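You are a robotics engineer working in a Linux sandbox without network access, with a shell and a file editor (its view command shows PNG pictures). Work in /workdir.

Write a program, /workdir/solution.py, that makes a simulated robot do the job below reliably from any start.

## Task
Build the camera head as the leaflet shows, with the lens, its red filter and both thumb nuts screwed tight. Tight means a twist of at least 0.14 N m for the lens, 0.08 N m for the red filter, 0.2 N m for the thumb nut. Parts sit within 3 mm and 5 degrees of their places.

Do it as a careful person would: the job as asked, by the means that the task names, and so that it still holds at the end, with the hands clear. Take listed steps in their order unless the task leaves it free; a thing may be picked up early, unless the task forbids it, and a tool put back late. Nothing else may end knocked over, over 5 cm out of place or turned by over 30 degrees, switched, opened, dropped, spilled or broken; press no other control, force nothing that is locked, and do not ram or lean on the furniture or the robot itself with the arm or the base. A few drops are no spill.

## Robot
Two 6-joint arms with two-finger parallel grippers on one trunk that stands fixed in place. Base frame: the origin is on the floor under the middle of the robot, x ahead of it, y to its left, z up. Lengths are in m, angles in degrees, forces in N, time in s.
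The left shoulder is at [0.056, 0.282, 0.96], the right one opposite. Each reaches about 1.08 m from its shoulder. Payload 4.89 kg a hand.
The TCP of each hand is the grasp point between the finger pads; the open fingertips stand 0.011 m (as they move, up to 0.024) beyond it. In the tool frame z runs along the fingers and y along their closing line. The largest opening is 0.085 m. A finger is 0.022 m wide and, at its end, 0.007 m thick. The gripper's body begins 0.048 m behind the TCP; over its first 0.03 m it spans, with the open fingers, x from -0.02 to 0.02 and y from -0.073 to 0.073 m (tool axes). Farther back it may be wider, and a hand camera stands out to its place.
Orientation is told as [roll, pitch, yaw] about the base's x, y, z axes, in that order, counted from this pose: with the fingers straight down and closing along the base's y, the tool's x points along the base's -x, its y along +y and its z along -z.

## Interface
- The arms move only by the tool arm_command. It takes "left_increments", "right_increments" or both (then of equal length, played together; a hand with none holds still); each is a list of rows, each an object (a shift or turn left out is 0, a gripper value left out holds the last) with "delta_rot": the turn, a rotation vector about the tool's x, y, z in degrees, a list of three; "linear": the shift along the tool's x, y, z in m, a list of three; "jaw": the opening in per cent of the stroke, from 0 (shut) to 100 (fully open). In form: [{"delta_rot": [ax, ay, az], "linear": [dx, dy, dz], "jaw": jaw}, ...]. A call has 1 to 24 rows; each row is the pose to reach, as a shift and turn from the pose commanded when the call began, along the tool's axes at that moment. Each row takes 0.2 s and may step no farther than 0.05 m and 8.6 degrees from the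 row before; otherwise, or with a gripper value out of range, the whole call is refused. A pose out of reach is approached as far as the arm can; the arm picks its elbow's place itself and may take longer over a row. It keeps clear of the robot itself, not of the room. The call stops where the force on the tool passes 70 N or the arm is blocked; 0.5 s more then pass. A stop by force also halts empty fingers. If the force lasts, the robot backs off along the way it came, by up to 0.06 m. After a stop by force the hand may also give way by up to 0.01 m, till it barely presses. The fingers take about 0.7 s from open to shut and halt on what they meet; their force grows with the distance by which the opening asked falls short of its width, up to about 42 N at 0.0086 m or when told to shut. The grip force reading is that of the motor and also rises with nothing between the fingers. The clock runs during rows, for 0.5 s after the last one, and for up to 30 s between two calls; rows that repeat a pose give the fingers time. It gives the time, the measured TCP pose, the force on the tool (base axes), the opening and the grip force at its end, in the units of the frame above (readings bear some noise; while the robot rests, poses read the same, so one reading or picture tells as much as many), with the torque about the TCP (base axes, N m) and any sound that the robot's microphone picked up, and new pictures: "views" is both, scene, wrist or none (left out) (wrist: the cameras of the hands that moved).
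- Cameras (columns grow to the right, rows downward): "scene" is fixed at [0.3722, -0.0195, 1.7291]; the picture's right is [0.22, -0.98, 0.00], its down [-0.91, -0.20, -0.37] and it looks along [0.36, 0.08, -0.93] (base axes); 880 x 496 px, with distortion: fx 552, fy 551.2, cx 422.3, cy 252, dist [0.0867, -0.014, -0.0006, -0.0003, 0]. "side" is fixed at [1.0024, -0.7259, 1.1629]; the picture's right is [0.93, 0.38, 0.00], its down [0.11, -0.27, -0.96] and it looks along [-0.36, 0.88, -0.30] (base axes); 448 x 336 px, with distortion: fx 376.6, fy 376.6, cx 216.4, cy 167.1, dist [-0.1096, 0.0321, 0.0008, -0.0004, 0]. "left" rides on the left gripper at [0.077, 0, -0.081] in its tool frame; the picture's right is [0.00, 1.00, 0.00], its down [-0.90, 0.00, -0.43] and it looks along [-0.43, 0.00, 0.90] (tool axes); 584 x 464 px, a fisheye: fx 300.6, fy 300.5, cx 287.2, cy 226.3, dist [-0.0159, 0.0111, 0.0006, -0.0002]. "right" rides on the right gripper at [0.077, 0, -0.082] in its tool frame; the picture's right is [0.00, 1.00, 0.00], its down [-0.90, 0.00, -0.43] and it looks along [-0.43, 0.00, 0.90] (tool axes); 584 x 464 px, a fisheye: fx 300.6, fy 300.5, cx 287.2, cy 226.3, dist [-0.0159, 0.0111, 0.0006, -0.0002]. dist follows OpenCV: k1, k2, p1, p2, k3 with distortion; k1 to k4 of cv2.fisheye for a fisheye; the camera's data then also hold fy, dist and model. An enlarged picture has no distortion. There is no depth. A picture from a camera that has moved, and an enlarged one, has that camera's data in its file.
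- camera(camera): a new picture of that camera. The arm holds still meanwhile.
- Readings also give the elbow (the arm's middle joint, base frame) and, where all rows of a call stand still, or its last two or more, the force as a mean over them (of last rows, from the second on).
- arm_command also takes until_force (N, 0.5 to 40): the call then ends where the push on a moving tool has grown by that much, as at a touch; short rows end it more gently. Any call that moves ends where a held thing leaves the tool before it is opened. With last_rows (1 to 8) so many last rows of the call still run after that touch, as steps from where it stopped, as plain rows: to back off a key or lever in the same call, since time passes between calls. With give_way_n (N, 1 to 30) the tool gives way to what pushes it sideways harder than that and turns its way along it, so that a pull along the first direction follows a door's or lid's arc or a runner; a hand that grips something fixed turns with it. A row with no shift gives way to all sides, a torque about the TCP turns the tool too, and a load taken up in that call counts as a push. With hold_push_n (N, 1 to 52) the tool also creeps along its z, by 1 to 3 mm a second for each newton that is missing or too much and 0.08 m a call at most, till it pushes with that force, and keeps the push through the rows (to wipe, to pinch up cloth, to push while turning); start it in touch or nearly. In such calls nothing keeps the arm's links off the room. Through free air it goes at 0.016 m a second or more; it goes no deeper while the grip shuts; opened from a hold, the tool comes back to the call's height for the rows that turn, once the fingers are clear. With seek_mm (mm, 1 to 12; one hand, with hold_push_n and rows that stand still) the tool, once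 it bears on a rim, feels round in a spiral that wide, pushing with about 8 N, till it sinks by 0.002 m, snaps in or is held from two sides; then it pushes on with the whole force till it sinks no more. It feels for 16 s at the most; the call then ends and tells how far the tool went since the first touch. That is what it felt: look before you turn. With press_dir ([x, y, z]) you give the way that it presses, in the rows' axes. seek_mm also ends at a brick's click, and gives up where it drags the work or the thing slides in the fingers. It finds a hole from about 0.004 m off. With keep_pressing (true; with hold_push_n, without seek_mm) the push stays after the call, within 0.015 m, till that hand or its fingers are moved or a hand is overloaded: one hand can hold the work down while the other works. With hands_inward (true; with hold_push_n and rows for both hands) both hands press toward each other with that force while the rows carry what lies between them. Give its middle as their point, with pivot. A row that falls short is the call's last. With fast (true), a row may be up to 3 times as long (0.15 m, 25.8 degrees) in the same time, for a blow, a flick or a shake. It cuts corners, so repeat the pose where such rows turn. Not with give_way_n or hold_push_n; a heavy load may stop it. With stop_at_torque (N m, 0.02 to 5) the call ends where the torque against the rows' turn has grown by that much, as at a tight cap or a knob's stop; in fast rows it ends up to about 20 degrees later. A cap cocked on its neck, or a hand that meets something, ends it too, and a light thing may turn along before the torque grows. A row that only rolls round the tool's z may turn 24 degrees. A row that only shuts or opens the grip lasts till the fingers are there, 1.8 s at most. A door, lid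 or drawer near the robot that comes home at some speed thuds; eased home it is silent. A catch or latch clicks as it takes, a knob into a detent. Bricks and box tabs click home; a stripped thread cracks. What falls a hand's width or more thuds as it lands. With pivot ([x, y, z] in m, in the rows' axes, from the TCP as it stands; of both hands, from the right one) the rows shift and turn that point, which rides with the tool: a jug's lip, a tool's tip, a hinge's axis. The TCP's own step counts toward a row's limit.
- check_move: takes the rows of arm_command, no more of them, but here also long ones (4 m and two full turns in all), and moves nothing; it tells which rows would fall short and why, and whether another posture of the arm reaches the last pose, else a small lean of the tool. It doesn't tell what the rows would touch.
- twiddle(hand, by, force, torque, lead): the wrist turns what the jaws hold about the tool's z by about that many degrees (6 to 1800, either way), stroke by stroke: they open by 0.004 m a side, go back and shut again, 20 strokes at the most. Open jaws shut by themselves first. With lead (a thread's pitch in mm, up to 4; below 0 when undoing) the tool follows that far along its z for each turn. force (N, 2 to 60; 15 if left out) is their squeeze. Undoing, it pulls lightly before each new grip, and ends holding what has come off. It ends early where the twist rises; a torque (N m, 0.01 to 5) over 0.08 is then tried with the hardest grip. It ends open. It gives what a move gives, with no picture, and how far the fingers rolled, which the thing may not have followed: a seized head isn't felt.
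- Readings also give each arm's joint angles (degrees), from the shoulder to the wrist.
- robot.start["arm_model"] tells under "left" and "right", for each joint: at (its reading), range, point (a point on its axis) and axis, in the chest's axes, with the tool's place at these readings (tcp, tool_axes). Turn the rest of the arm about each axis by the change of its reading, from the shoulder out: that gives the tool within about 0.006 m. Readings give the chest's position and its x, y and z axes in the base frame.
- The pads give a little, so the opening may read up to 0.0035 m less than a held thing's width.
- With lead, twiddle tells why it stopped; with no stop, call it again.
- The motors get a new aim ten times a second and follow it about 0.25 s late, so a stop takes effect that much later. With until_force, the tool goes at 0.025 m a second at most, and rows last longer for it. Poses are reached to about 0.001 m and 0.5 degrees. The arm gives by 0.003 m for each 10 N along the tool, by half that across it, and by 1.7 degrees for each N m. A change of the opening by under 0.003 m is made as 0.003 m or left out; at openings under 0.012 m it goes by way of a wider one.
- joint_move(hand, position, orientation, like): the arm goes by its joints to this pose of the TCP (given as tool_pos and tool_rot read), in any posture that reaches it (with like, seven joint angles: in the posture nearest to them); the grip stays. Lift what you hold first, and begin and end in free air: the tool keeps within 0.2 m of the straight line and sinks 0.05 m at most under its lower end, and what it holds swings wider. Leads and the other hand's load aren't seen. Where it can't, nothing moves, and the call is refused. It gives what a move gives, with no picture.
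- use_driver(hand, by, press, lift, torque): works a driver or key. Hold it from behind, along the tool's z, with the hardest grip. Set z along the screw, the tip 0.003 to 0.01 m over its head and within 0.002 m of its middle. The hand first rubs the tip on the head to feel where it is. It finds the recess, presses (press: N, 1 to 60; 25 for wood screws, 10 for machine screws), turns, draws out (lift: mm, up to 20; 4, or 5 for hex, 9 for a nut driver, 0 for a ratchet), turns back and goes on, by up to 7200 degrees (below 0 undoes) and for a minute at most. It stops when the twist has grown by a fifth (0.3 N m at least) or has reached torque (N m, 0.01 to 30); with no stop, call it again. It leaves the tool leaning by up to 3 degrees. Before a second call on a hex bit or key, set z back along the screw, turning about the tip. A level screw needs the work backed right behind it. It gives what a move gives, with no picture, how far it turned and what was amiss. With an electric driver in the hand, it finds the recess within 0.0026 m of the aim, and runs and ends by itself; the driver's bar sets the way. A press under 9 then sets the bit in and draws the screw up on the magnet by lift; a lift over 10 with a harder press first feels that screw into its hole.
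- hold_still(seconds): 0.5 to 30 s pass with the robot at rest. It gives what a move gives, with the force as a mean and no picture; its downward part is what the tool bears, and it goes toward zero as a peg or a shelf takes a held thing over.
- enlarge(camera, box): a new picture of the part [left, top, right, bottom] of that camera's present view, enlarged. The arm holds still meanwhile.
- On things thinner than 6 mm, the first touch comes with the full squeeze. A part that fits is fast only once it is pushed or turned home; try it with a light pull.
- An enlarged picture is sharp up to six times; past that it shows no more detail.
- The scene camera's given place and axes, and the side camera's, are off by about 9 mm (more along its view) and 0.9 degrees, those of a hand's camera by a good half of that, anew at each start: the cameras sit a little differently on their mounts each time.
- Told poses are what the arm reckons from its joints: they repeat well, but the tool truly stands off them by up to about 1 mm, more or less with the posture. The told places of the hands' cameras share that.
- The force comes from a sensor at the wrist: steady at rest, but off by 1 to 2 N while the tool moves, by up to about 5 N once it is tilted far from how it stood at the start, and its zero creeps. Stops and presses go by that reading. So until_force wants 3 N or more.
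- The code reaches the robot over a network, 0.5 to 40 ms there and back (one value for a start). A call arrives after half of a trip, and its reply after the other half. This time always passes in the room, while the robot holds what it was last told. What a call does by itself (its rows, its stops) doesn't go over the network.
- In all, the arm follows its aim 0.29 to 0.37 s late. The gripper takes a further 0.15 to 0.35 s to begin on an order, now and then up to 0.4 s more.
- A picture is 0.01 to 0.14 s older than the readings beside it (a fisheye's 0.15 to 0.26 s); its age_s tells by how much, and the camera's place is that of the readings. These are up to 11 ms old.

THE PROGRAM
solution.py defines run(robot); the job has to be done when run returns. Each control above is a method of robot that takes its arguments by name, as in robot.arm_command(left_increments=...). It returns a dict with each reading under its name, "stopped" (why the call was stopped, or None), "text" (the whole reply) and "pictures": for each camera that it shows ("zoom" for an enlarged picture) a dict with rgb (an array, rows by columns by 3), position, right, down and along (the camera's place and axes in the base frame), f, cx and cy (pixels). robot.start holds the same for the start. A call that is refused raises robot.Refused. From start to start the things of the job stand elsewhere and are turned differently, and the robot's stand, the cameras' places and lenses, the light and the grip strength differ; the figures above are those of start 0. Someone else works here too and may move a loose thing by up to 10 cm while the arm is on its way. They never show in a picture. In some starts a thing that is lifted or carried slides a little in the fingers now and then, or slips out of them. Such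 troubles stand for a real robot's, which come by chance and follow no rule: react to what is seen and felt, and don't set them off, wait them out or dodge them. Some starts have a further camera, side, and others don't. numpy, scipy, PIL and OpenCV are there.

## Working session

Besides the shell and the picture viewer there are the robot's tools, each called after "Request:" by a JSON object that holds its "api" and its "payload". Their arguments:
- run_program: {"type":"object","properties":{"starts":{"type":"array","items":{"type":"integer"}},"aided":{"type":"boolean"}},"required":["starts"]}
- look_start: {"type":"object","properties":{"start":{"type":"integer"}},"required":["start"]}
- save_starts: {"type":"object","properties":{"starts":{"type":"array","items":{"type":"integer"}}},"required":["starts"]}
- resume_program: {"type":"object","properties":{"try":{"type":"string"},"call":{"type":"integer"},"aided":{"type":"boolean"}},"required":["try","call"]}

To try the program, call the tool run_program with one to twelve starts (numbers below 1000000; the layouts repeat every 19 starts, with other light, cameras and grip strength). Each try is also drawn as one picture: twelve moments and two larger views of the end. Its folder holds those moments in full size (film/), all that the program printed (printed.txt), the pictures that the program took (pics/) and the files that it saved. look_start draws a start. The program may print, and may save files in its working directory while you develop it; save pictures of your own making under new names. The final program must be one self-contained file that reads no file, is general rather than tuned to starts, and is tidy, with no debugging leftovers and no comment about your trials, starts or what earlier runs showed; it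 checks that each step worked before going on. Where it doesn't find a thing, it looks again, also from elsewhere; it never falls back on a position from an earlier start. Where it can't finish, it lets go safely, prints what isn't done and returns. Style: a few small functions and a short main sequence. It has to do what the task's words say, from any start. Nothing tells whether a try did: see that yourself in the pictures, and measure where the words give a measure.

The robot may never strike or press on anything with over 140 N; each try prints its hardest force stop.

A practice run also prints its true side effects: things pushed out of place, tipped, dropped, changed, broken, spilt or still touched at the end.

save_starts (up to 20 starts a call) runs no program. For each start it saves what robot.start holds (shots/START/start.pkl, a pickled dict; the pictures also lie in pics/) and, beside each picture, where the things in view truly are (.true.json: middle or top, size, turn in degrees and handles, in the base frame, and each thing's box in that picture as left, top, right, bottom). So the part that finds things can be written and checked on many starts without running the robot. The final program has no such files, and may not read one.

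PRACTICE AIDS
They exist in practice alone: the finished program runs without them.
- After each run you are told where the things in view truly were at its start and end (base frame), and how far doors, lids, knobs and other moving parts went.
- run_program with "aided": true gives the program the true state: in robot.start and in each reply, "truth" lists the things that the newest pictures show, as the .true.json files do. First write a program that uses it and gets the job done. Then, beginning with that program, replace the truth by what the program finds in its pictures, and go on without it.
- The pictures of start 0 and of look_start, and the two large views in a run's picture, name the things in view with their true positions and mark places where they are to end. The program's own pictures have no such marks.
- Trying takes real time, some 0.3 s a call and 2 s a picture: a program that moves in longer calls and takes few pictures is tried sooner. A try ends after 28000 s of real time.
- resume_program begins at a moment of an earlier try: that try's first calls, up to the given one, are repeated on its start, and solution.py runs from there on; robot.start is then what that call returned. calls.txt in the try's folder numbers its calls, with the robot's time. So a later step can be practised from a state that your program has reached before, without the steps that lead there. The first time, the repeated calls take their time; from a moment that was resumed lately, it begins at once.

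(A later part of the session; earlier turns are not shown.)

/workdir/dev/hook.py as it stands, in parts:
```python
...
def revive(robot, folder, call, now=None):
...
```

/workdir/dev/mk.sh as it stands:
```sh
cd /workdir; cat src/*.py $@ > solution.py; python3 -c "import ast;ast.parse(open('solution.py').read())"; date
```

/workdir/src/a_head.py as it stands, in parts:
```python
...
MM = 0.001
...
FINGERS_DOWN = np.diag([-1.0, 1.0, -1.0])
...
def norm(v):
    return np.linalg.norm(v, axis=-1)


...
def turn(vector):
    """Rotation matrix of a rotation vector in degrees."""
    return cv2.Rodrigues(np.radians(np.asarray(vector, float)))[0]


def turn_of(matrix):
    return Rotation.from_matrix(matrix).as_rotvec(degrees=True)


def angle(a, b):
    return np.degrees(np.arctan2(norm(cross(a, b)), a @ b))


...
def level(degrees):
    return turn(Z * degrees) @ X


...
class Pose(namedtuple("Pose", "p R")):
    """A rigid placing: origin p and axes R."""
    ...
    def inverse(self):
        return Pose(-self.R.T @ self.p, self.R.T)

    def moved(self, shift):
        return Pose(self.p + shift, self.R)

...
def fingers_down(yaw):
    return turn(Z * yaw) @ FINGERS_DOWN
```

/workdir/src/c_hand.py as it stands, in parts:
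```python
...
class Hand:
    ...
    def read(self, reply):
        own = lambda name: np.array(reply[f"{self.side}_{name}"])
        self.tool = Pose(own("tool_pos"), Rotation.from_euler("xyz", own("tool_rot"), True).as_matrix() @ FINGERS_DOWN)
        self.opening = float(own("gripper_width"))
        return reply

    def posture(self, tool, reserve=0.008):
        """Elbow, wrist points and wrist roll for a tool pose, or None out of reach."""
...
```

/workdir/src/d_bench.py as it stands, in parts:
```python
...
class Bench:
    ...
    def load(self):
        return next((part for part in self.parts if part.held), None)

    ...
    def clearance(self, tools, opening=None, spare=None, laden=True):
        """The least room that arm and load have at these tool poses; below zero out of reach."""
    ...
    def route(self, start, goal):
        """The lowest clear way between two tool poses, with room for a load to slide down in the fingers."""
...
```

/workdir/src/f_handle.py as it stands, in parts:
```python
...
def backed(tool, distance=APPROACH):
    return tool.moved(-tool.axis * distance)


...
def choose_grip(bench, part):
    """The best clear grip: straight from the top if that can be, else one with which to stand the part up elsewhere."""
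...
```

```bash
cd /workdir && cat runs/023_start66/printed.txt | head -40; head -150 runs/023_start66/log.txt
```

```text
install: row 1 steps farther than a row can; nothing moved
install: no clear way for the arm
install: row 1 steps farther than a row can; nothing moved
done lens 438.3
done red filter 588.8
done spacer 647.3
done spacer 706.3
done ring light 819.0
done thumb nut 1054.0
done thumb nut 1294.5
The camera head is built.
#1 t1.7 move<find_bench<get_bearings  p[ 536.6 -165.  1110.5] r[-0.1, 0.0, -0.1] F[0.4, 0.0, -0.8] M[0.0, 0.03, 0.0] w85.2 g0  
#2 t5.5 move<find_bench<get_bearings  p[ 359.7 -530.3 1150.5] r[0.0, 0.1, -0.1] F[0.7, 0.2, 0.0] M[-0.01, 0.1, -0.01] w85.2 g0  
#3 t7.2 move<find_bench<get_bearings  p[ 647.2  362.6 1086. ] r[0.0, 0.0, 0.0] F[-0.6, 0.5, 0.0] M[-0.06, -0.09, 0.0] w85.2 g0  
#4 t10.5 move<find_bench<get_bearings  p[ 360.5  529.2 1149.8] r[0.0, 0.0, 0.0] F[0.4, 0.4, 0.3] M[-0.06, 0.05, -0.01] w85.2 g0  
   bench right [685.   0. 750.] axis [ 0.   0.  57.3] yaw -48.00 [720.  35. 750.] axis [ 0.   0.  57.3] yaw -48.00 [765.69 204.97 739.8 ] axis [20.38 20.13 49.62] yaw -45.34
#6 t18.1 travel<views<calibrate  p[737.6  46.9 941.1] r[0.0, -10.0, 30.0] F[0.7, 0.1, -0.1] M[-0.03, 0.06, 0.01] w85.2 g0  
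#7 view 0 views<calibrate<get_bearings
#8 view 1 sight_marks<calibrate<get_bearings
      agree stud tip 0.72
#9 view 2 sight_marks<calibrate<get_bearings
      agree stud tip 0.76
#10 view 3 sight_marks<calibrate<get_bearings
      agree mount rim 0.76
#11 t23.6 travel<views<calibrate  p[735.3  20.2 941.3] r[0.0, -9.9, -44.9] F[1.2, 0.5, 0.1] M[-0.09, 0.14, -0.03] w85.2 g0  
#12 view 4 views<calibrate<get_bearings
#13 view 5 sight_marks<calibrate<get_bearings
      agree stud tip 0.73
#14 view 6 sight_marks<calibrate<get_bearings
      agree stud tip 0.91
#15 view 7 sight_marks<calibrate<get_bearings
      agree mount rim 0.86
#16 t29.7 travel<views<calibrate  p[684.9  34.9 939.8] r[-0.1, -39.8, 30.2] F[2.1, 0.2, -0.3] M[-0.04, 0.13, 0.09] w85.2 g0  
#17 view 8 views<calibrate<get_bearings
#18 view 9 sight_marks<calibrate<get_bearings
      agree stud tip 0.66
#19 view 10 sight_marks<calibrate<get_bearings
      agree stud tip 0.69
#20 view 11 sight_marks<calibrate<get_bearings
      agree mount rim 0.87
   resect 9 [0.02 0.01 0.05 0.03 0.   0.05 0.01 0.01 0.01 0.02 0.01 0.03 0.03 0.   0.04 0.01 0.   0.02] [724.33  51.45 749.04] axis [-0.    0.02 57.3 ] yaw -46.97 [-1.37  0.08  7.54 -0.32 -0.07  0.02]
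#21 t36.4 travel<calibrate<get_bearings  p[764.7   7.7 902.3] r[0.3, -0.3, -26.8] F[-0.2, 0.2, 0.2] M[-0.04, -0.04, 0.01] w85.2 g0  
#22 view 12 sight_marks<calibrate<get_bearings
      agree stud tip 0.81
#23 view 13 sight_marks<calibrate<get_bearings
      agree stud tip 0.81
#24 view 14 sight_marks<calibrate<get_bearings
      agree mount rim 0.91
#25 t42.0 travel<calibrate<get_bearings  p[684.4  96.  902. ] r[0.2, -0.1, 112.9] F[0.8, -0.4, -0.1] M[0.06, 0.07, 0.01] w85.2 g0  
#26 view 15 sight_marks<calibrate<get_bearings
      agree stud tip 0.82
#27 view 16 sight_marks<calibrate<get_bearings
      agree stud tip 0.72
#28 view 17 sight_marks<calibrate<get_bearings
      agree mount rim 0.96
   resect 15 [0.07 0.   0.02 0.   0.02 0.06 0.09 0.03 0.04 0.24 0.15 0.07 0.06 0.01 0.   0.02 0.01 0.06 0.   0.04 0.17 0.08 0.03 0.05 0.   0.02 0.01 0.1  0.15 0.03] [724.18  51.4  748.82] axis [ 0.02  0.02 57.3 ] yaw -47.01 [-1.57 -0.18  7.51 -0.33 -0.03  0.07]
#29 t47.2 travel<views<sweep  p[ 845.4 -260.5 1012.8] r[-0.2, 0.1, 0.0] F[-0.5, 0.5, -0.4] M[-0.06, -0.1, 0.01] w85.2 g0  
#30 view 18 views<sweep<survey
#31 t50.0 travel<views<sweep  p[ 713.6 -106.3 1012.8] r[0.0, -0.1, 15.0] F[0.2, 0.1, -0.9] M[0.0, 0.01, 0.0] w85.2 g0  
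#32 view 19 views<sweep<survey
#33 t52.8 travel<views<sweep  p[ 577.5   45.1 1012. ] r[0.1, 0.0, 29.8] F[0.2, 0.1, -0.2] M[0.01, 0.01, -0.01] w85.2 g0  
#34 view 20 views<sweep<survey
#35 t55.6 travel<views<sweep  p[ 439.9  197.  1011.7] r[0.0, 0.0, 45.1] F[0.7, -0.3, -0.6] M[0.05, 0.07, -0.01] w85.2 g0  
#36 view 21 views<sweep<survey
#37 t58.0 travel<views<sweep  p[ 547.5  287.1 1002.5] r[-0.1, -19.9, 45.0] F[0.0, -0.4, -0.7] M[0.06, -0.08, 0.02] w85.2 g0  
#38 view 22 views<sweep<survey
#39 t60.6 travel<views<sweep  p[ 707.9  176.1 1010.5] r[0.3, -10.3, 30.1] F[0.2, 0.9, 0.2] M[-0.13, 0.02, -0.02] w85.2 g0  
#40 view 23 views<sweep<survey
#41 t63.2 travel<views<sweep  p[ 795.3   22.8 1003.3] r[-0.3, -19.9, 14.8] F[1.1, 0.8, 0.3] M[-0.12, 0.12, -0.01] w85.2 g0  
#42 view 24 views<sweep<survey
#43 t65.9 travel<views<sweep  p[ 930.  -124.9 1001.6] r[0.1, -20.1, 15.3] F[1.3, 1.4, 0.2] M[-0.22, 0.15, -0.05] w85.2 g0  
#44 view 25 views<sweep<survey
      agree board 0.80
#45 t83.7 travel<views<measure  p[932.9 -85.9 879.2] r[-0.2, -10.0, 15.0] F[0.9, 0.2, 0.2] M[-0.03, 0.1, 0.02] w85.2 g0  
#46 view 26 views<measure<locate
#47 t87.3 travel<views<measure  p[911.6 -92.1 880.8] r[0.0, -19.9, -45.2] F[2.3, 1.4, 0.7] M[-0.18, 0.31, -0.12] w85.2 g0  
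#48 view 27 views<measure<locate
      agree ring light 0.64
      fit 0.64@0
      agree ring light 0.48
   measure ring light True [912.74 -91.32 757.73] tilt 0.0 []
#49 t94.0 travel<views<measure  p[533.7 -11.1 877.8] r[0.0, -9.9, 29.8] F[0.7, -0.2, 0.0] M[0.04, 0.07, 0.02] w85.2 g0  
#50 view 28 views<measure<locate
#51 t97.8 travel<views<measure  p[530.4 -36.4 877.9] r[0.1, -10.1, -44.6] F[1.8, 0.7, 0.3] M[-0.09, 0.25, -0.04] w85.2 g0  
#52 view 29 views<measure<locate
      agree thumb nut 0.89
      fit 0.88@0
      agree thumb nut 0.54
      fit 0.43@180
   measure thumb nut True [514.86 -21.56 756.83] tilt 0.0 []
#53 t102.6 travel<views<measure  p[ 843.1 -281.3  876.4] r[0.1, -9.8, -0.1] F[0.4, 0.5, 0.7] M[-0.07, 0.05, 0.0] w85.2 g0  
#54 view 30 views<measure<locate
#55 t106.4 travel<views<measure  p[ 828.4 -258.9  877.6] r[-0.3, -9.9, 75.1] F[-0.2, -0.7, -0.6] M[0.13, -0.05, 0.01] w85.2 g0  
#56 view 31 views<measure<locate
      agree thumb nut 0.80
      fit 0.80@1
      agree thumb nut 0.49
      fit 0.43@179
   measure thumb nut True [ 821.26 -279.92  756.51] tilt 0.0 []
#57 t111.8 travel<views<measure  p[586.6  95.2 877.6] r[-0.1, -9.9, 29.9] F[0.9, 0.3, 0.2] M[-0.04, 0.1, 0.01] w85.2 g0  
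#58 view 32 views<measure<locate
#59 t115.5 travel<views<measure  p[561.8 104.3 875.6] r[0.2, -10.3, 104.8] F[0.3, -0.6, -1.3] M[0.14, 0.03, 0.01] w85.2 g0  
#60 view 33 views<measure<locate
      agree red filter 0.79
      fit 0.79@2
      agree red filter 0.53
      fit 0.50@179
   measure red filter True [566.84  84.13 754.55] tilt 0.0 []
#61 t120.0 travel<views<measure  p[562.2 347.8 892.3] r[-0.1, -10.0, 45.2] F[0.1, -0.7, -0.6] M[0.11, -0.03, 0.03] w85.2 g0  
#62 view 34 views<measure<locate
#63 t123.8 travel<views<measure  p[537.3 350.9 892.7] r[-0.3, -10.1, 120.0] F[-0.4, 0.1, -1.1] M[0.03, -0.05, 0.0] w85.2 g0  
#64 view 35 views<measure<locate
      agree lens 0.29
      agree lens 0.29
      agree lens 0.68
      fit 0.68@108
      agree lens 0.37
   measure lens True [551.76 335.09 762.4 ] tilt 107.9 []
   survey [('spacer', [640.0, 207.0, 792.0]), ('spacer', [593.0, 258.0, 792.0]), ('ring light', [913.0, -91.0, 758.0]), ('thumb nut', [515.0, -22.0, 757.0]), ('thumb nut', [821.0, -280.0, 757.0]), ('red filter', [567.0, 84.0, 755.0]), ('lens', [552.0, 335.0, 762.0])]
== surveyed at call 64 cpu 35
#65 t130.8 travel<views<measure  p[567.2 349.9 883.8] r[0.0, -10.0, 45.0] F[-0.3, 0.3, -0.1] M[-0.03, -0.04, -0.01] w85.2 g0  
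#66 view 36 views<measure<locate
#67 t134.4 travel<views<measure  p[551.7 335.3 885.2] r[0.1, -19.7, 105.0] F[-1.9, -1.5, -1.7] M[0.31, -0.24, -0.09] w85.2 g0  
#68 view 37 views<measure<locate
      agree lens 0.29
      agree lens 0.24
      agree lens 0.63
      fit 0.63@108
      agree lens 0.37
   measure lens True [551.68 334.94 762.3 ] tilt 107.8 []
   grip False open 49 lean 59 [27.19  0.   40.43] axis [-43.89  -0.   -36.83] yaw 83.53
#69 t139.0 jaws<pick<fetch  p[551.6 335.4 885.1] r[0.1, -19.7, 105.0] F[-1.9, -1.4, -1.8] M[0.29, -0.24, -0.09] w49.2 g0  
#70 t142.5 travel<pick<fetch  p[502.9 362.2 805.6] r[-20.9, 43.8, 126.9] F[4.9, 2.3, 1.8] M[-0.2, 0.57, -0.43] w49.2 g0  
#71 t143.7 travel<pick<fetch  p[503.  362.1 805.5] r[-20.8, 43.8, 126.9] F[4.9, 2.1, 2.0] M[-0.17, 0.59, -0.41] w49.2 g0  
#72 view 38 pick<fetch<install
      agree lens 0.74
#73 t144.9 move<settle<pick  p[502.7 362.4 804.4] r[-21.1, 44.3, 126.7] F[5.2, 2.1, 2.2] M[-0.14, 0.64, -0.42] w49.2 g0  
== recover at call 73 cpu 38
#74 t146.4 rest<recover<recover {'seconds': 1} p[502.8 362.3 804.4] r[-21.1, 44.3, 126.7] F[5.5, 2.3, 1.9] M[-0.17, 0.64, -0.46] w49.2 g0  
#75 t147.6 jaws<recover<recover  p[502.7 362.3 804.4] r[-21.1, 44.3, 126.7] F[5.1, 2.3, 2.0] M[-0.17, 0.61, -0.44] w55.2 g0  
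#76 t150.3 move<recover<recover  p[502.8 362.8 920.6] r[-21.1, 44.3, 126.7] F[4.9, 2.0, 1.2] M[-0.17, 0.53, -0.41] w55.2 g0  
   !! Failed ('no clear way for the arm',) ['route', 'travel', 'views']
== recover at call 76 cpu 39
#77 t152.4 rest<recover<recover {'seconds': 1} p[502.8 362.8 920.6] r[-21.1, 44.3, 126.7] F[5.1, 2.3, 1.4] M[-0.2, 0.56, -0.45] w55.2 g0  
#78 t153.7 jaws<recover<recover  p[502.8 362.8 920.6] r[-21.1, 44.3, 126.7] F[5.2, 2.3, 1.1] M[-0.21, 0.55, -0.45] w61.2 g0  
#79 t155.5 move<recover<recover  p[502.9 362.8 930.2] r[-21.1, 44.3, 126.7] F[4.4, 2.5, 1.4] M[-0.2, 0.49, -0.44] w61.2 g0  
#80 t161.1 travel<views<measure  p[573.1 291.4 884.6] r[-1.2, -8.5, 47.7] F[0.2, -0.2, 0.2] M[0.02, 0.01, 0.02] w61.2 g0  
#81 t163.3 travel<views<measure  p[567.  350.2 883.7] r[0.0, -9.7, 45.1] F[0.1, -0.4, -0.4] M[0.06, -0.03, 0.02] w61.2 g0  
#82 view 39 views<measure<locate
#83 t166.8 travel<views<measure  p[551.5 335.3 885.6] r[-0.1, -19.9, 104.9] F[-1.1, -1.1, -1.9] M[0.27, -0.14, -0.06] w61.2 g0  
#84 view 40 views<measure<locate
      agree lens 0.30
      agree lens 0.23
      agree lens 0.64
      fit 0.64@108
      agree lens 0.37
   measure lens True [551.85 335.11 762.05] tilt 107.8 []
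   grip False open 49 lean 59 [27.19  0.   40.43] axis [-43.89   0.   -36.83] yaw 83.53
#85 t171.3 jaws<pick<fetch  p[551.5 335.4 885.7] r[-0.1, -19.9, 104.9] F[-1.1, -1.3, -1.9] M[0.28, -0.15, -0.06] w49.2 g0  
#86 t174.8 travel<pick<fetch  p[503.4 362.  805. ] r[-21.0, 43.9, 127.2] F[5.2, 2.2, 1.9] M[-0.17, 0.61, -0.43] w49.2 g0  
#87 t175.9 travel<pick<fetch  p[503.4 362.  804.8] r[-21.0, 43.9, 127.2] F[5.2, 2.2, 1.7] M[-0.17, 0.6, -0.44] w49.2 g0  
```

```bash
cd /workdir && sed -n 150,260p runs/023_start66/log.txt | cut -c1-260; sed -n 68,76p runs/023_start66/calls.txt | cut -c1-1500; cat runs/023_start66/start.pkl >/dev/null; python3 -c "
import pickle
s=pickle.load(open('runs/023_start66/start.pkl','rb'))
import pprint
pprint.pprint(s['arm_model']['right'],width=200)
print(s['right_joint angles'])"; cat dev/t10.py
```

```text
#87 t175.9 travel<pick<fetch  p[503.4 362.  804.8] r[-21.0, 43.9, 127.2] F[5.2, 2.2, 1.7] M[-0.17, 0.6, -0.44] w49.2 g0  
#88 view 41 pick<fetch<install
      agree lens 0.73
#89 t177.0 move<settle<pick  p[503.4 362.1 804.8] r[-21.0, 43.9, 127.2] F[5.3, 2.2, 2.1] M[-0.16, 0.65, -0.44] w49.2 g0  
== recover at call 89 cpu 42
#90 t178.5 rest<recover<recover {'seconds': 1} p[503.4 362.1 804.8] r[-21.0, 43.9, 127.2] F[5.3, 2.3, 1.9] M[-0.17, 0.62, -0.44] w49.2 g0  
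#91 t179.9 jaws<recover<recover  p[503.4 362.1 804.8] r[-21.0, 43.9, 127.2] F[5.2, 2.4, 1.9] M[-0.19, 0.63, -0.45] w55.2 g0  
#92 t182.6 move<recover<recover  p[503.1 362.2 919.7] r[-21.0, 43.9, 127.2] F[5.0, 2.5, 1.7] M[-0.22, 0.58, -0.45] w55.2 g0  
#93 t188.2 travel<views<measure  p[572.3 290.7 884.5] r[-1.7, -8.6, 47.7] F[0.2, 0.7, -0.6] M[-0.11, 0.01, 0.01] w55.2 g0  
#94 t190.3 travel<views<measure  p[566.9 350.5 884. ] r[0.1, -9.9, 45.0] F[0.1, -0.1, -0.4] M[0.01, -0.02, 0.02] w55.2 g0  
#95 view 42 views<measure<locate
#96 t193.9 travel<views<measure  p[552.  335.8 885.2] r[-0.1, -20.1, 104.7] F[-0.7, -1.5, -1.3] M[0.27, -0.09, -0.03] w55.2 g0  
#97 view 43 views<measure<locate
      agree lens 0.34
      agree lens 0.21
      agree lens 0.43
      fit 0.40@103
      agree lens 0.37
      agree lens 0.29
      agree lens 0.23
      agree lens 0.20
      agree lens 0.21
      agree lens 0.66
      fit 0.66@108
      agree lens 0.37
   measure lens True [551.59 334.98 762.32] tilt 107.8 []
   grip False open 49 lean 39 [-33.36   0.    26.15] axis [ 53.84   0.   -19.6 ] yaw -93.45
#98 t203.1 jaws<pick<fetch  p[552.  335.7 885.2] r[-0.1, -20.1, 104.7] F[-0.7, -1.1, -1.7] M[0.24, -0.08, -0.03] w49.2 g0  
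#99 t208.7 travel<pick<fetch  p[515.1 352.2 818.1] r[-2.3, -30.4, -11.3] F[3.3, 1.3, 1.2] M[-0.18, 0.45, -0.15] w49.2 g0  
#100 t210.8 travel<pick<fetch  p[506.4 356.3 804.4] r[12.5, -37.3, -40.9] F[4.1, 1.9, 1.6] M[-0.23, 0.52, -0.28] w49.2 g0  
#101 view 44 pick<fetch<install
      agree lens 0.79
#102 t212.6 move<settle<pick  p[517.7 350.6 789.5] r[12.5, -37.3, -40.9] F[4.1, 1.7, 2.0] M[-0.16, 0.57, -0.26] w49.2 g0  
#103 t214.1 settle<pick<fetch  p[518.8 352.3 789.3] r[12.5, -37.3, -40.9] F[4.1, 1.8, 1.9] M[-0.19, 0.57, -0.27] w49.2 g0  
#104 t215.7 settle<pick<fetch  p[517.4 351.9 789.4] r[12.5, -37.3, -40.9] F[3.9, 1.7, 1.2] M[-0.18, 0.5, -0.25] w49.2 g0  
#105 t217.2 settle<pick<fetch  p[518.2 351.1 789.6] r[12.5, -37.3, -40.9] F[3.8, 1.9, 1.5] M[-0.2, 0.49, -0.27] w49.2 g0  
#106 t219.1 feel<pick<fetch {'until_force': 6} p[533.  346.3 769.7] r[12.5, -37.3, -40.8] F[3.6, 1.7, 1.8] M[-0.17, 0.51, -0.26] w49.2 g0  
#107 t220.8 move<settle<pick  p[533.4 346.  769.5] r[12.1, -37.6, -41.0] F[3.8, 1.4, 1.6] M[-0.16, 0.51, -0.23] w49.2 g0  
#108 t222.6 settle<pick<fetch  p[533.3 346.  769.4] r[12.3, -37.5, -40.8] F[3.8, 1.9, 1.2] M[-0.24, 0.46, -0.29] w49.2 g0  
#109 t224.6 jaws<pick<fetch  p[533.3 346.  769.3] r[12.4, -37.5, -40.8] F[3.9, 2.0, 1.3] M[-0.21, 0.5, -0.28] w34.8 g41  
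#110 t226.9 move<lift<pick  p[533.6 345.8 814.4] r[12.4, -37.5, -40.8] F[4.4, 1.5, -0.2] M[-0.19, 0.5, -0.27] w34.8 g41  
   picked [-33.44  -0.02  26.22] axis [ 53.82   0.04 -19.66] yaw 180.00
== picked at call 110 cpu 50
#111 t232.9 travel<set_down<fetch  p[614.8 -46.6 909.4] r[9.4, 52.9, -81.0] F[-2.5, -1.9, -4.3] M[0.61, -0.28, -0.24] w34.8 g41  
#112 t235.3 travel<set_down<fetch  p[622.1 -81.2 833.8] r[0.6, 69.9, -89.6] F[-3.2, -3.0, -5.5] M[0.83, -0.2, -0.37] w34.8 g41  
#113 view 45 regard<set_down<fetch
      best lens 0.85 [622.31 -68.24 793.62] axis [-0.31  0.08 57.29] yaw -90.19
   held [-33.3    0.02  25.95] axis [ 53.85  -0.11 -19.58] yaw 180.00
#114 t241.3 move<settle<set_down  p[622.  -81.  834.3] r[-0.6, 70.2, -90.2] F[-3.2, -2.9, -5.4] M[0.83, -0.21, -0.38] w34.8 g41  
#115 t243.0 settle<set_down<fetch  p[622.5 -82.3 834.2] r[-0.3, 70.1, -90.3] F[-3.4, -2.8, -5.9] M[0.87, -0.2, -0.42] w34.8 g41  
#116 t244.6 settle<set_down<fetch  p[622.3 -80.8 834.7] r[-0.3, 70.1, -90.3] F[-2.7, -2.8, -6.0] M[0.89, -0.18, -0.34] w34.8 g41  
#117 t246.1 settle<set_down<fetch  p[621.7 -80.8 833.8] r[-0.3, 70.1, -90.4] F[-3.0, -3.4, -6.1] M[0.94, -0.2, -0.38] w34.8 g41  
#118 t247.6 settle<set_down<fetch  p[622.5 -81.8 833.8] r[-0.3, 70.1, -90.3] F[-3.0, -3.0, -6.1] M[0.93, -0.18, -0.34] w34.8 g41  
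#119 t250.5 feel<set_down<fetch {'until_force': 4} p[622.2 -81.4 788.9] r[-0.2, 70.2, -90.3] F[-3.5, -3.2, -3.9] M[0.93, -0.19, -0.39] w34.8 g40 row 11: TOUCH; cp now lies on the row's line, as far along as  
#120 t252.0 jaws<let_go<set_down  p[622.2 -81.4 789. ] r[-0.2, 70.2, -90.3] F[-3.4, -3.3, -4.9] M[0.91, -0.21, -0.41] w49.2 g0  
#121 t254.2 move<let_go<set_down  p[ 622.  -123.5  804.5] r[-0.2, 70.2, -90.3] F[-3.2, -2.4, -5.3] M[0.92, -0.2, -0.41] w49.2 g0  
#122 t259.7 travel<views<measure  p[641.8 -67.1 886.4] r[5.5, -9.8, 7.7] F[-0.2, -0.1, -0.3] M[0.01, -0.04, 0.0] w49.2 g0  
#123 t261.2 travel<views<measure  p[643.5 -62.4 891.3] r[0.0, -10.0, 15.0] F[0.5, 0.3, -0.4] M[-0.07, 0.03, 0.01] w49.2 g0  
#124 view 46 views<measure<locate
#125 t265.1 travel<views<measure  p[622.2 -46.7 892.1] r[-0.1, -9.9, 90.1] F[-0.8, -1.1, -1.3] M[0.19, -0.14, -0.01] w49.2 g0  
#126 view 47 views<measure<locate
      agree lens 0.74
      fit 0.74@0
      agree lens 0.39
   measure lens True [622.68 -68.8  771.68] tilt 0.0 []
   grip True open 49 lean 0 [ 0.    0.   49.51] axis [ -0.   -0.  -57.3] yaw -160.00
#127 t267.0 jaws<pick<fetch  p[622.2 -46.7 892.1] r[-0.1, -9.9, 90.1] F[-0.8, -0.9, -1.3] M[0.16, -0.13, -0.01] w49.2 g0  
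#128 t270.6 travel<pick<fetch  p[622.  -68.8 844. ] r[0.3, 0.0, 19.9] F[0.4, -0.1, -0.1] M[0.01, 0.04, 0.03] w49.2 g0  
#129 view 48 pick<fetch<install
      agree lens 0.85
#130 t272.4 move<settle<pick  p[622.8 -68.9 825.1] r[-0.4, 0.1, 19.9] F[0.1, 0.1, -0.5] M[-0.05, 0.01, 0.02] w49.2 g0  
#131 t274.1 settle<pick<fetch  p[622.6 -68.6 825.3] r[0.2, 0.0, 19.9] F[0.3, -0.6, -0.3] M[0.07, 0.02, 0.04] w49.2 g0  
#132 t275.6 settle<pick<fetch  p[622.6 -68.5 824.6] r[0.2, 0.0, 19.9] F[-0.1, 0.1, -0.5] M[-0.01, -0.02, 0.01] w49.2 g0  
#133 t277.1 settle<pick<fetch  p[621.9 -69.6 824.7] r[0.2, 0.0, 19.9] F[0.0, 0.0, -0.2] M[-0.01, -0.02, 0.03] w49.2 g0  
#134 t278.7 settle<pick<fetch  p[622.2 -68.5 825. ] r[0.2, 0.0, 19.9] F[0.0, -0.4, -1.0] M[0.05, -0.01, 0.03] w49.2 g0  
#135 t280.6 feel<pick<fetch {'until_force': 6} p[622.3 -68.8 799. ] r[0.2, 0.0, 19.9] F[0.0, 0.2, 0.2] M[-0.05, 0.0, 0.03] w49.2 g0  
#136 t282.3 move<settle<pick  p[622.3 -68.8 799. ] r[0.2, 0.0, 19.9] F[0.0, 0.1, -0.4] M[-0.03, 0.0, 0.03] w49.2 g0  
#137 t284.4 jaws<pick<fetch  p[622.2 -68.8 799.1] r[-0.1, -0.2, 19.9] F[0.2, -0.5, -0.3] M[0.0, 0.01, 0.01] w34.8 g40  
#138 t286.7 move<lift<pick  p[622.7 -69.2 843.5] r[-0.1, -0.2, 19.9] F[0.2, 0.8, -1.4] M[-0.14, 0.01, 0.0] w34.8 g40  
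   picked [-0.13 -0.08 49.64] axis [  0.    0.2 -57.3] yaw -180.00
== picked at call 138 cpu 57
#139 t289.2 travel<present<install  p[723.7  51.9 938.6] r[0.3, 0.0, 43.3] F[0.1, -0.4, -1.6] M[0.05, 0.0, 0.01] w34.8 g41  
#140 view 49 sight_body<present<install
#141 view 50 sight_marks<sight_body<present
      agree stud tip 0.77
#142 view 51 sight_marks<sight_body<present
      agree stud tip 0.76
      agree camera body 0.70
   resect 2 [0.13 0.01 0.13 0.02] [724.43  51.51 748.82] axis [ 0.   0.  57.3] yaw -47.04 
   body moved 0.27 []
#143 view 52 regard<present<install
      best lens 0.75 [723.6   52.19 888.59] axis [ 0.43 -0.03 57.29] yaw 43.22
   held [-0.14 -0.01 50.01] axis [ -0.27   0.01 -57.3 ] yaw -180.00
== presented at call 143 cpu 62
#144 t296.6 move<insert<install  p[724.3  51.5 938.8] r[-0.2, -0.1, 42.8] F[-0.3, -0.2, -1.6] M[0.01, -0.05, 0.01] w34.8 g41  
#145 t298.5 move<settle<insert  p[724.3  51.4 860.6] r[-0.1, -0.5, 43.3] F[-0.4, -0.1, -1.0] M[0.0, -0.05, 0.03] w34.8 g41  
#146 t300.2 settle<insert<install  p[724.1  51.2 859.8] r[0.3, 0.0, 42.8] F[0.2, -0.4, -1.1] M[0.05, 0.01, 0.0] w34.8 g41  
#147 t302.0 settle<insert<install  p[724.1  51.2 861. ] r[0.0, -0.6, 42.8] F[-0.1, 0.2, -1.2] M[-0.02, -0.01, 0.02] w34.8 g41  
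#148 t303.7 settle<insert<install  p[724.1  51.1 860.5] r[-0.1, -0.1, 42.9] F[0.1, -0.3, -0.9] M[0.03, 0.0, 0.03] w34.8 g41  
#149 t305.2 settle<insert<install  p[724.5  51.6 860.5] r[-0.1, -0.1, 42.8] F[0.0, -0.6, -0.8] M[0.09, -0.01, 0.03] w34.8 g41  
#150 t306.7 settle<insert<install  p[724.4  51.5 860.7] r[-0.1, -0.1, 42.8] F[0.3, -0.7, -1.5] M[0.08, 0.02, 0.03] w34.8 g40  
#151 t308.0 feel<insert<install {'until_force': 4} p[724.2  51.3 855.7] r[-0.1, -0.2, 42.8] F[-1.0, -1.4, -0.3] M[0.08, -0.04, 0.02] w34.8 g40 row 3: TOUCH; cp now lies on the row's line, as far along as t 
   inserted [ 0.09 -0.   56.87] axis [-0.11  0.07 57.3 ] yaw 89.84
== inserted at call 151 cpu 62
#152 t378.4 twiddle<screw<install {'by': 1800.0, 'force': 15, 'lead': 0.8, 'torque': 0.1} p[723.3  51.  856. ] r[0.3, -0.2, -126.3] F[0.3, 0.0, -0.7] M[-0.01, 0.04, 0.03] w52.0 g0  {'fingers rolled': 1070.0, 'strokes': 7}
#153 t417.6 twiddle<screw<install {'by': 1360.0000000000018, 'force': 15, 'lead': 0.8, 'torque': 0.1} p[723.2  50.9 855.8] r[-0.1, -0.6, -62.8] F[-0.3, -0.4, -0.1] M[0.03, -0.04, 0.02] w52.4 g0 the twist at the wrist rose to the torque asked for {'fingers roll
#154 t431.8 twiddle<screw<install {'by': 22.0, 'force': 15, 'lead': 0.8, 'torque': 0.2} p[723.2  50.8 856. ] r[-0.1, -0.6, -68.4] F[-0.6, -0.7, -0.1] M[0.09, -0.09, 0.02] w52.4 g0 the twist at the wrist rose to the torque asked for {'fingers rolled': 0.0, 'str
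#155 t433.9 move<screw<install  p[723.3  50.9 900.9] r[-0.1, -0.6, -68.4] F[-0.1, -0.1, -1.1] M[-0.01, -0.02, 0.01] w52.4 g0  
#156 t438.3 travel<confirm<install  p[723.5  51.7 919.4] r[-0.1, -0.1, 43.0] F[-0.2, 0.0, -0.5] M[-0.01, -0.02, 0.01] w52.4 g0  
#157 view 53 sight_body<confirm<install
#158 view 54 sight_marks<sight_body<confirm
68 134.4 s enlarge
69 139.0 s arm_command
70 142.5 s arm_command
71 143.7 s arm_command
72 143.7 s enlarge
73 144.9 s arm_command
74 146.4 s hold_still
75 147.6 s arm_command
76 150.3 s arm_command
{'at': [13.87, 4.91, 0.0, 94.0, 98.87, 90.1, 13.93],
 'axis': [[0.0, 0.0, 1.0], [-0.2398, 0.9708, 0.0], [0.0, 0.0, 0.0], [-0.2398, 0.9708, 0.0], [0.2398, -0.9708, 0.0], [-0.9708, -0.2398, 0.0008], [-0.0004, -0.0019, -1.0]],
 'point': [[0.06, -0.42, 0.0], [0.0269, -0.286, 0.0], [0.0269, -0.286, 0.0], [0.0937, -0.4045, 0.4234], [0.4696, -0.3116, 0.3627], [0.4392, -0.1883, 0.3627], [0.5362, -0.1645, 0.2626]],
 'range': [[-170.0, 170.0], [-95.0, 112.0], [0.0, 0.0], [2.0, 164.0], [-66.0, 273.0], [-170.0, 170.0], [-175.0, 175.0]],
 'slides': [False, False, False, False, False, False, False],
 'tcp': [0.5362, -0.1648, 0.1205],
 'tool_axes': [[-1.0, 0.001, 0.0004], [0.001, 1.0, -0.0019], [-0.0004, -0.0019, -1.0]]}
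[13.9, 4.9, 0.0, 94.0, 98.9, 90.1, 13.9]
exec(open('/workdir/dev/off.py').read())
SS={LENS:[(0,53.9)],FILTER:[(0,94.8)],SPACER:[(60,12),(-60,12)],RING:[(0,86)],NUT:[(60,104),(-60,104)]}
for s in map(int,sys.argv[1:]) if sys.argv[1:] else range(19):
    b=true_bench(s); t0=time.time(); out=[]; h=b.hand
    for (_,stud),y in zip(MARKS,((0,20,-20),(180,160,200))): t=b.above(stud+Z*.04,y); b.travel(t); out.append('%d/%d'%(angle(t.axis,-Z),h.posture(t).roll))
    for shape in (LENS,FILTER,SPACER,RING,NUT):
        for part,(x,z) in zip([p for p in b.parts if p.shape is shape],SS[shape]):
            o=shape.name.split()[-1][:4]+'(%d)'%angle(part.pose.axis,Z)
            if shape is SPACER and part.pose.axis[2]<0: pass
            try:
              for k in range(4):
                for t in b.stations(part.middle,.2,2,20): b.travel(t)
                g=choose_grip(b,part); h.opening=g.opening; b.travel(backed(g.tool)); held=g.tool.inverse()@part.pose
                o+=' [lean%d t%d r%d g%d a%d]'%(angle(g.tool.axis,-Z),angle(held.axis,-Z),h.posture(g.tool).roll,(g.opening-shape.width)*1000+.5,round(held(Z*(shape.height-shape.grip/2))[0]*1000)) if not(g.straight and angle(g.tool.axis,-Z)<1 and g.opening>min(.084,shape.width+.013)) else ''
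                part.held=held; h.tool=g.tool.moved(Z*LIFT); h.opening=shape.width
                if g.straight: break
                t=set_down_pose(b,part,held,free_spots(b,part),(0,90,-90)); b.travel(t.moved(Z*LIFT)); b.used_spots.append((t@held).p); part.pose=t@held; part.held=None; h.tool=backed(t); h.opening=min(.085,shape.width+.014)
                o+='>(%d,%d)r%d'%(*(b.board.inverse()(part.pose.p)[:2]*100),h.posture(t).roll)
              seat=b.body@upright((x*MM,0,z*MM))
              tools=[seat@upright((0,0,0),yaw)@part.held.inverse() for yaw in range(0,360,180 if shape is RING else 15)]
              ok=[t for t in tools if b.clearance([t,t.moved(Z*(max(.113-z*MM,0)+.025))],min(.085,shape.width+.01),laden=False)>.002]
              S=[q for q in SEATS if q.shape is shape and abs(q.place[0]-x*MM)<.001][0]; t=in_line(b,part,S,HOVER,(90,-90)); b.travel(t); t=in_line(b,part,S,S.entry+.004,(0,180) if shape is RING else (90,-90)); t=t.moved(Z*(S.place[2]-S.entry-.004)); o+=' r%d c%.1f'%(h.posture(t).roll,1000*b.clearance([t],min(.085,shape.width+.014),laden=False)); ok=[t]
              t=min(ok,key=lambda t:abs(h.posture(t).roll)); part.pose=t@part.held; part.held=None; h.tool=backed(t); h.opening=min(.085,shape.width+.014)
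              b.travel(b.above(np.array([x*MM,0,HOVER+.03]))); b.head=b.head.joined(shape,S.place); b.parts.remove(part)
            except (Failed,ValueError,AttributeError) as e: o+=' FAIL '+str(e); part.held=None
            out.append(o)
    print(s,'%.0fs cpu %.0f'%(b.rows*.2,time.time()-t0),' | '.join(out),flush=True)
```

```bash
cd /workdir && cat dev/off.py | head -70; cat > dev/t15.py <<'EOF'
exec(open('/workdir/dev/off.py').read())
s=pickle.load(open('/workdir/runs/023_start66/start.pkl','rb'))
def fk(m,q):
    P=Pose(np.zeros(3),np.eye(3))
    for a,p,at,qi in zip(m['axis'],m['point'],m['at'],q):
        R=turn(np.array(a)*(qi-at)); p=np.array(p); P=P@Pose(p-R@p,R)
    return (P@Pose(np.array(m['tcp']),np.array(m['tool_axes']).T)).moved(s['chest position'])
def ik(m,tool,q0):
    f=lambda q:np.r_[(fk(m,q).p-tool.p)*100,turn_of(fk(m,q).R.T@tool.R)/10,q[2]]
    r=least_squares(f,q0); return r.x,r.cost
class R: start=s
h=Hand(R,'right'); m=s['arm_model']['right']
q=np.array(m['at'])
for p,r in (([551.6,335.4,885.1],[0.1,-19.7,105]),([502.7,362.4,804.4],[-21.1,44.3,126.7]),([533.3,346,769.4],[12.3,-37.5,-40.8]),([622.2,-81.4,788.9],[-.2,70.2,-90.3])):
    t=Pose(np.array(p)*MM,Rotation.from_euler('xyz',r,True).as_matrix()@FINGERS_DOWN)
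    x,c=ik(m,t,q+[30,30,0,0,0,0,0]); po=h.posture(t); print(x,c,t.axis,po.roll,norm(po.knee-h.shoulder))
    for d in (.019,.045):
        t2=t.moved(t.axis*d); x,c=ik(m,t2,x); po=h.posture(t2); print('   ',x,c,po.roll,norm(po.knee-h.shoulder))
EOF
python3 dev/t15.py
```

```text
import sys,pickle,glob,time,json,os
for f in sorted(os.path.basename(f)[:-3] for f in glob.glob('/workdir/src/*.py')): exec(compile(open(f'/workdir/src/{f}.py').read(),f,'exec'))
np.set_printoptions(suppress=True,linewidth=200,precision=2)
def loadv(f,mount=None):
    p=pickle.load(open(f+'.pkl','rb')); p['rgb']=cv2.imread(f+'.png')[...,::-1].copy()
    R=Rotation.from_matrix(np.c_[p['right'],p['down'],p['along']]).as_matrix()
    return View.of(p,Pose(p['tool_p'],R@CAMERA_MOUNT.R.T),mount or CAMERA_MOUNT)
def draw(v,shape,pose,size=440,crop=None,color=(0,0,255)):
    im=(v.image[...,::-1]*255).astype(np.uint8).copy(); _,uv,_=v.outline(shape,pose,shape.width/25)
    if crop:
        c=v.pixels(pose(shape.middle)); h=shape.reach*crop*v.scale(pose(shape.middle)); sc=size/2/h
        M=np.c_[np.eye(2)*sc,size/2-c*sc]
    else: M=np.c_[np.eye(2)*size/max(im.shape[:2]),[0,0]]
    im=cv2.warpAffine(im,M,(size,size),flags=cv2.INTER_CUBIC)
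    for q in uv@M[:,:2].T+M[:,2]: cv2.circle(im,tuple(q.round().astype(int)),0,color,-1)
    return im
def sheet(ims,cols,f='/workdir/dev/v.png'):
    ims=ims+[ims[0]*0]*(-len(ims)%cols); cv2.imwrite(f,np.vstack([np.hstack(ims[i:i+cols]) for i in range(0,len(ims),cols)]))

def scene_view(n):
    K=np.array([[n['f'],0,n['cx']],[0,n.get('fy',n['f']),n['cy']],[0,0,1]]); K2=K.copy(); K2[1,1]=n['f']
    p=dict(n); p['rgb']=cv2.undistort(n['rgb'],K,np.array(n['dist']),None,K2) if 'dist' in n else n['rgb']
    return View.of(p,camera_pose(p))
TRUTH=pickle.load(open('/workdir/dev/truth.pkl','rb'))
def true(s,name): return [t for t in TRUTH[s%19] if t['name']==name]
SH={'lens':LENS,'red filter':FILTER,'spacer':SPACER,'ring light':RING,'thumb nut':NUT}
def true_pose(t,board):
    shape=SH[t['name']]; c=np.array(t['centre']); tilt=t['tilt']
    if shape is LENS: d=level(t['yaw']+180)
    else:
        q=board.inverse()(c); d=board.R@(X*np.sign(q[0]) if abs(q[0])-.31>abs(q[1])-.16 else Y*np.sign(q[1]))
    a=Z*np.cos(np.radians(tilt))+d*np.sin(np.radians(tilt))
    return shape.about(c,turn(swing(Z,a))@turn(Z*t['yaw']))
class FakeRobot:
    def __init__(s,n): s.start=pickle.load(open(f'/workdir/shots/{n%19}/start.pkl','rb'))
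def true_bench(s):
    b=Bench(FakeRobot(s)); t=true(s,'camera kit board')[0]; b.board=upright(t['centre'][:2]+[0.75],t['yaw']); b.body=b.board@upright((0,.045,0))
    tl=true(s,'leaflet'); L={0:(-20,330,0),3:(0,310,0),6:(0,360,0),7:(0,330,0),16:(0,330,0)}
    P=upright(tl[0]['centre'][:2]+[0.74],tl[0]['yaw']) if tl else b.board@upright((L[s%19][0]*MM,L[s%19][1]*MM,-.01))
    b.leaflet=P@Pose(-Y*0.0965,turn(-X*30))
    b.parts=[Part(SH[t['name']],true_pose(t,b.board)) for t in TRUTH[s%19] if t['name'] in SH]
    b.hand,b.idle=sorted((b.hand,b.idle),key=lambda hand:norm(hand.shoulder-b.body.p)+0.1*hand.sign)
    b.hand.tool=b.hand.home
    def play(poses): b.rows+=len(poses)+4.5; b.hand.tool=poses[-1] if poses else b.hand.tool
    b.rows=0; b.hand.play=play; b.hand.look=lambda p,r:None
    return b
np.set_printoptions(suppress=True,linewidth=200,precision=2)
def run_views(d):
    V=pickle.load(open(d+'/views.pkl','rb')); fs=[f for f in sorted(glob.glob(d+'/pics/*_zoom.png'),key=lambda f:int(os.path.basename(f).split('_')[0]))]
    fs=[f for f in fs if cv2.imread(f).shape[1]!=880]
    out=[]; fs=fs[-len(V):]
    for r,f in zip(V,fs):
        v=View(np.sqrt(cv2.imread(f)[...,::-1].astype(np.float32)/255),r['f'],r['centre'],Pose(*r['carrier']),Pose(*r['mount'])); v.by=r['by']; v.point=r['point']; v.radius=r['radius']; v.file=f; out.append(v)
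    return out
def text(pose): return f"{pose.p*1000} axis {np.degrees(pose.axis)} yaw {heading(pose.R[:,0]):.2f}"
[ 43.74  57.64   0.    45.83 113.16  72.76 -59.8 ] 3.250837694254817e-28 [-0.09  0.33 -0.94] -59.7908758181146 0.7526554139871857
    [ 44.13  59.2    0.    45.51 114.52  72.82 -59.4 ] 1.7701888656820042e-22 -59.395701470871714 0.7535492424706468
    [ 44.65  61.47  -0.    44.77 116.21  72.91 -58.87] 3.92368513071326e-20 -58.86072806158465 0.7555556061886163
[ 63.43  76.03  -0.    28.88 107.35 138.06 -73.03] 8.118168111530829e-29 [ 0.68 -0.31 -0.67] -73.02590136849687 0.7912211430135164
    [ 62.52  76.73   0.    29.59 109.78 138.02 -74.39] 9.987703048058554e-20 -74.38394450596934 0.7899396182732995
    [ 61.28  77.93  -0.    30.09 112.86 137.93 -76.24] 8.93426054467033e-18 -76.23883420479203 0.7890255550021837
[ 59.36  73.8   -0.    36.35 117.85 128.54  93.28] 7.266215307957759e-23 [ 0.59 -0.23 -0.78] 93.27226223795886 0.7762088444218394
    [ 58.58  75.15  -0.    35.94 119.41 128.43  92.3 ] 3.910269540224791e-21 92.29309005133938 0.7771135313970314
    [ 57.53  77.18   0.    35.01 121.33 128.27  90.97] 9.059866135486592e-19 90.96267367120599 0.7791489126469918
[ -2.36  47.61   0.   110.9  152.25  19.92  83.41] 2.277689475252776e-23 [ 0.    0.94 -0.34] 83.43585080291619 0.46419094360786295
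    [ -0.53  49.83   0.   109.86 158.5   19.8   88.79] 5.997947514411504e-21 88.81890112072345 0.47023654133032505
    [  1.96  52.94   0.   107.96 166.58  19.9   96.11] 9.204136444040742e-18 96.13643278632988 0.48126051660459485
```

```bash
cd /workdir && cat > dev/exp12.py <<'EOF'

def run(robot):
    b, done = revive(robot, '023_start66', 64, 69)
    hand = b.hand
    part = b.parts[-1]
    g = choose_grip(b, part)
    print(angle(g.tool.axis, -Z))
    hand.opening = g.opening
    poses = b.route(hand.tool, backed(g.tool)) + [g.tool]
    def chk(poses):
        poses = poses[::-1][::(len(poses) - 1) // 24 + 1][::-1]
        back = hand.tool.inverse(); steps = [back @ p for p in poses]
        rows = [{"linear": s.p.tolist(), "delta_rot": turn_of(s.R).tolist()} for s in steps]
        t = time.time(); r = robot.check_move(right_increments=rows)
        return r, time.time() - t, len(rows)
    print(chk(poses))
    print(chk(b.route(hand.tool, hand.home)))
    rng = np.random.default_rng(0); out = []
    n = 0
    while n < 150:
        p = b.board([rng.uniform(-.35, .35), rng.uniform(-.2, .2), rng.uniform(.02, .1)])
        lean = rng.uniform(0, 72); t = Pose(p, turn(level(rng.uniform(0, 360)) * lean) @ fingers_down(rng.uniform(0, 360)))
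        if b.clearance([t]) < .003: continue
        try: poses = b.route(hand.tool, t)
        except Failed: continue
        n += 1
        try: r, dt, k = chk(poses)
        except robot.Refused as e: print('refused', e); continue
        out.append((tuple(t), r, k, [tuple(p) for p in poses]))
    pickle.dump(out, open('chk.pkl', 'wb'))
EOF
bash dev/mk.sh dev/hook.py dev/exp12.py
```

```text
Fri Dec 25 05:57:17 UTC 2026
```

Request:
{"api": "resume_program", "payload": {"try": "023_start66", "call": 69}}

```text
start 66: the program ran to its end; ended at 152 s after 153 calls; force stops 0; side effects: none; picture: runs/024_start66/film.png
truly, at the start (base frame, m): camera body middle [0.724, 0.052, 0.806], turned -47.0 degrees; ring light middle [0.913, -0.091, 0.759], turned 5.0 degrees; spacer middle [0.641, 0.207, 0.793], turned -47.0 degrees; spacer middle [0.594, 0.258, 0.793], turned -47.0 degrees; lens middle [0.552, 0.335, 0.764], turned 140.0 degrees; red filter middle [0.567, 0.084, 0.756], turned -47.0 degrees; thumb nut middle [0.515, -0.021, 0.757], turned 107.0 degrees; thumb nut middle [0.822, -0.279, 0.757], turned 36.0 degrees; leaflet middle [0.835, 0.29, 0.873], turned -45.0 degrees; camera kit board middle [0.691, 0.021, 0.754], turned -47.0 degrees
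truly, at the end (base frame, m): camera body middle [0.724, 0.052, 0.806], turned -47.0 degrees; ring light middle [0.913, -0.091, 0.759], turned 5.0 degrees; spacer middle [0.641, 0.207, 0.793], turned -47.0 degrees; spacer middle [0.594, 0.258, 0.793], turned -47.0 degrees; lens middle [0.552, 0.335, 0.764], turned 140.0 degrees; red filter middle [0.567, 0.084, 0.756], turned -47.0 degrees; thumb nut middle [0.515, -0.021, 0.757], turned 107.0 degrees; thumb nut middle [0.822, -0.279, 0.757], turned 36.0 degrees; leaflet middle [0.835, 0.29, 0.873], turned -45.0 degrees; camera kit board middle [0.691, 0.021, 0.754], turned -47.0 degrees
39.27186549002685
({'stopped': None, 'text': 'every row is in reach', 'every row is in reach': '', 'pictures': {}}, 0.40140295028686523, 14)
({'stopped': None, 'text': 'every row is in reach', 'every row is in reach': '', 'pictures': {}}, 0.18477416038513184, 13)
```

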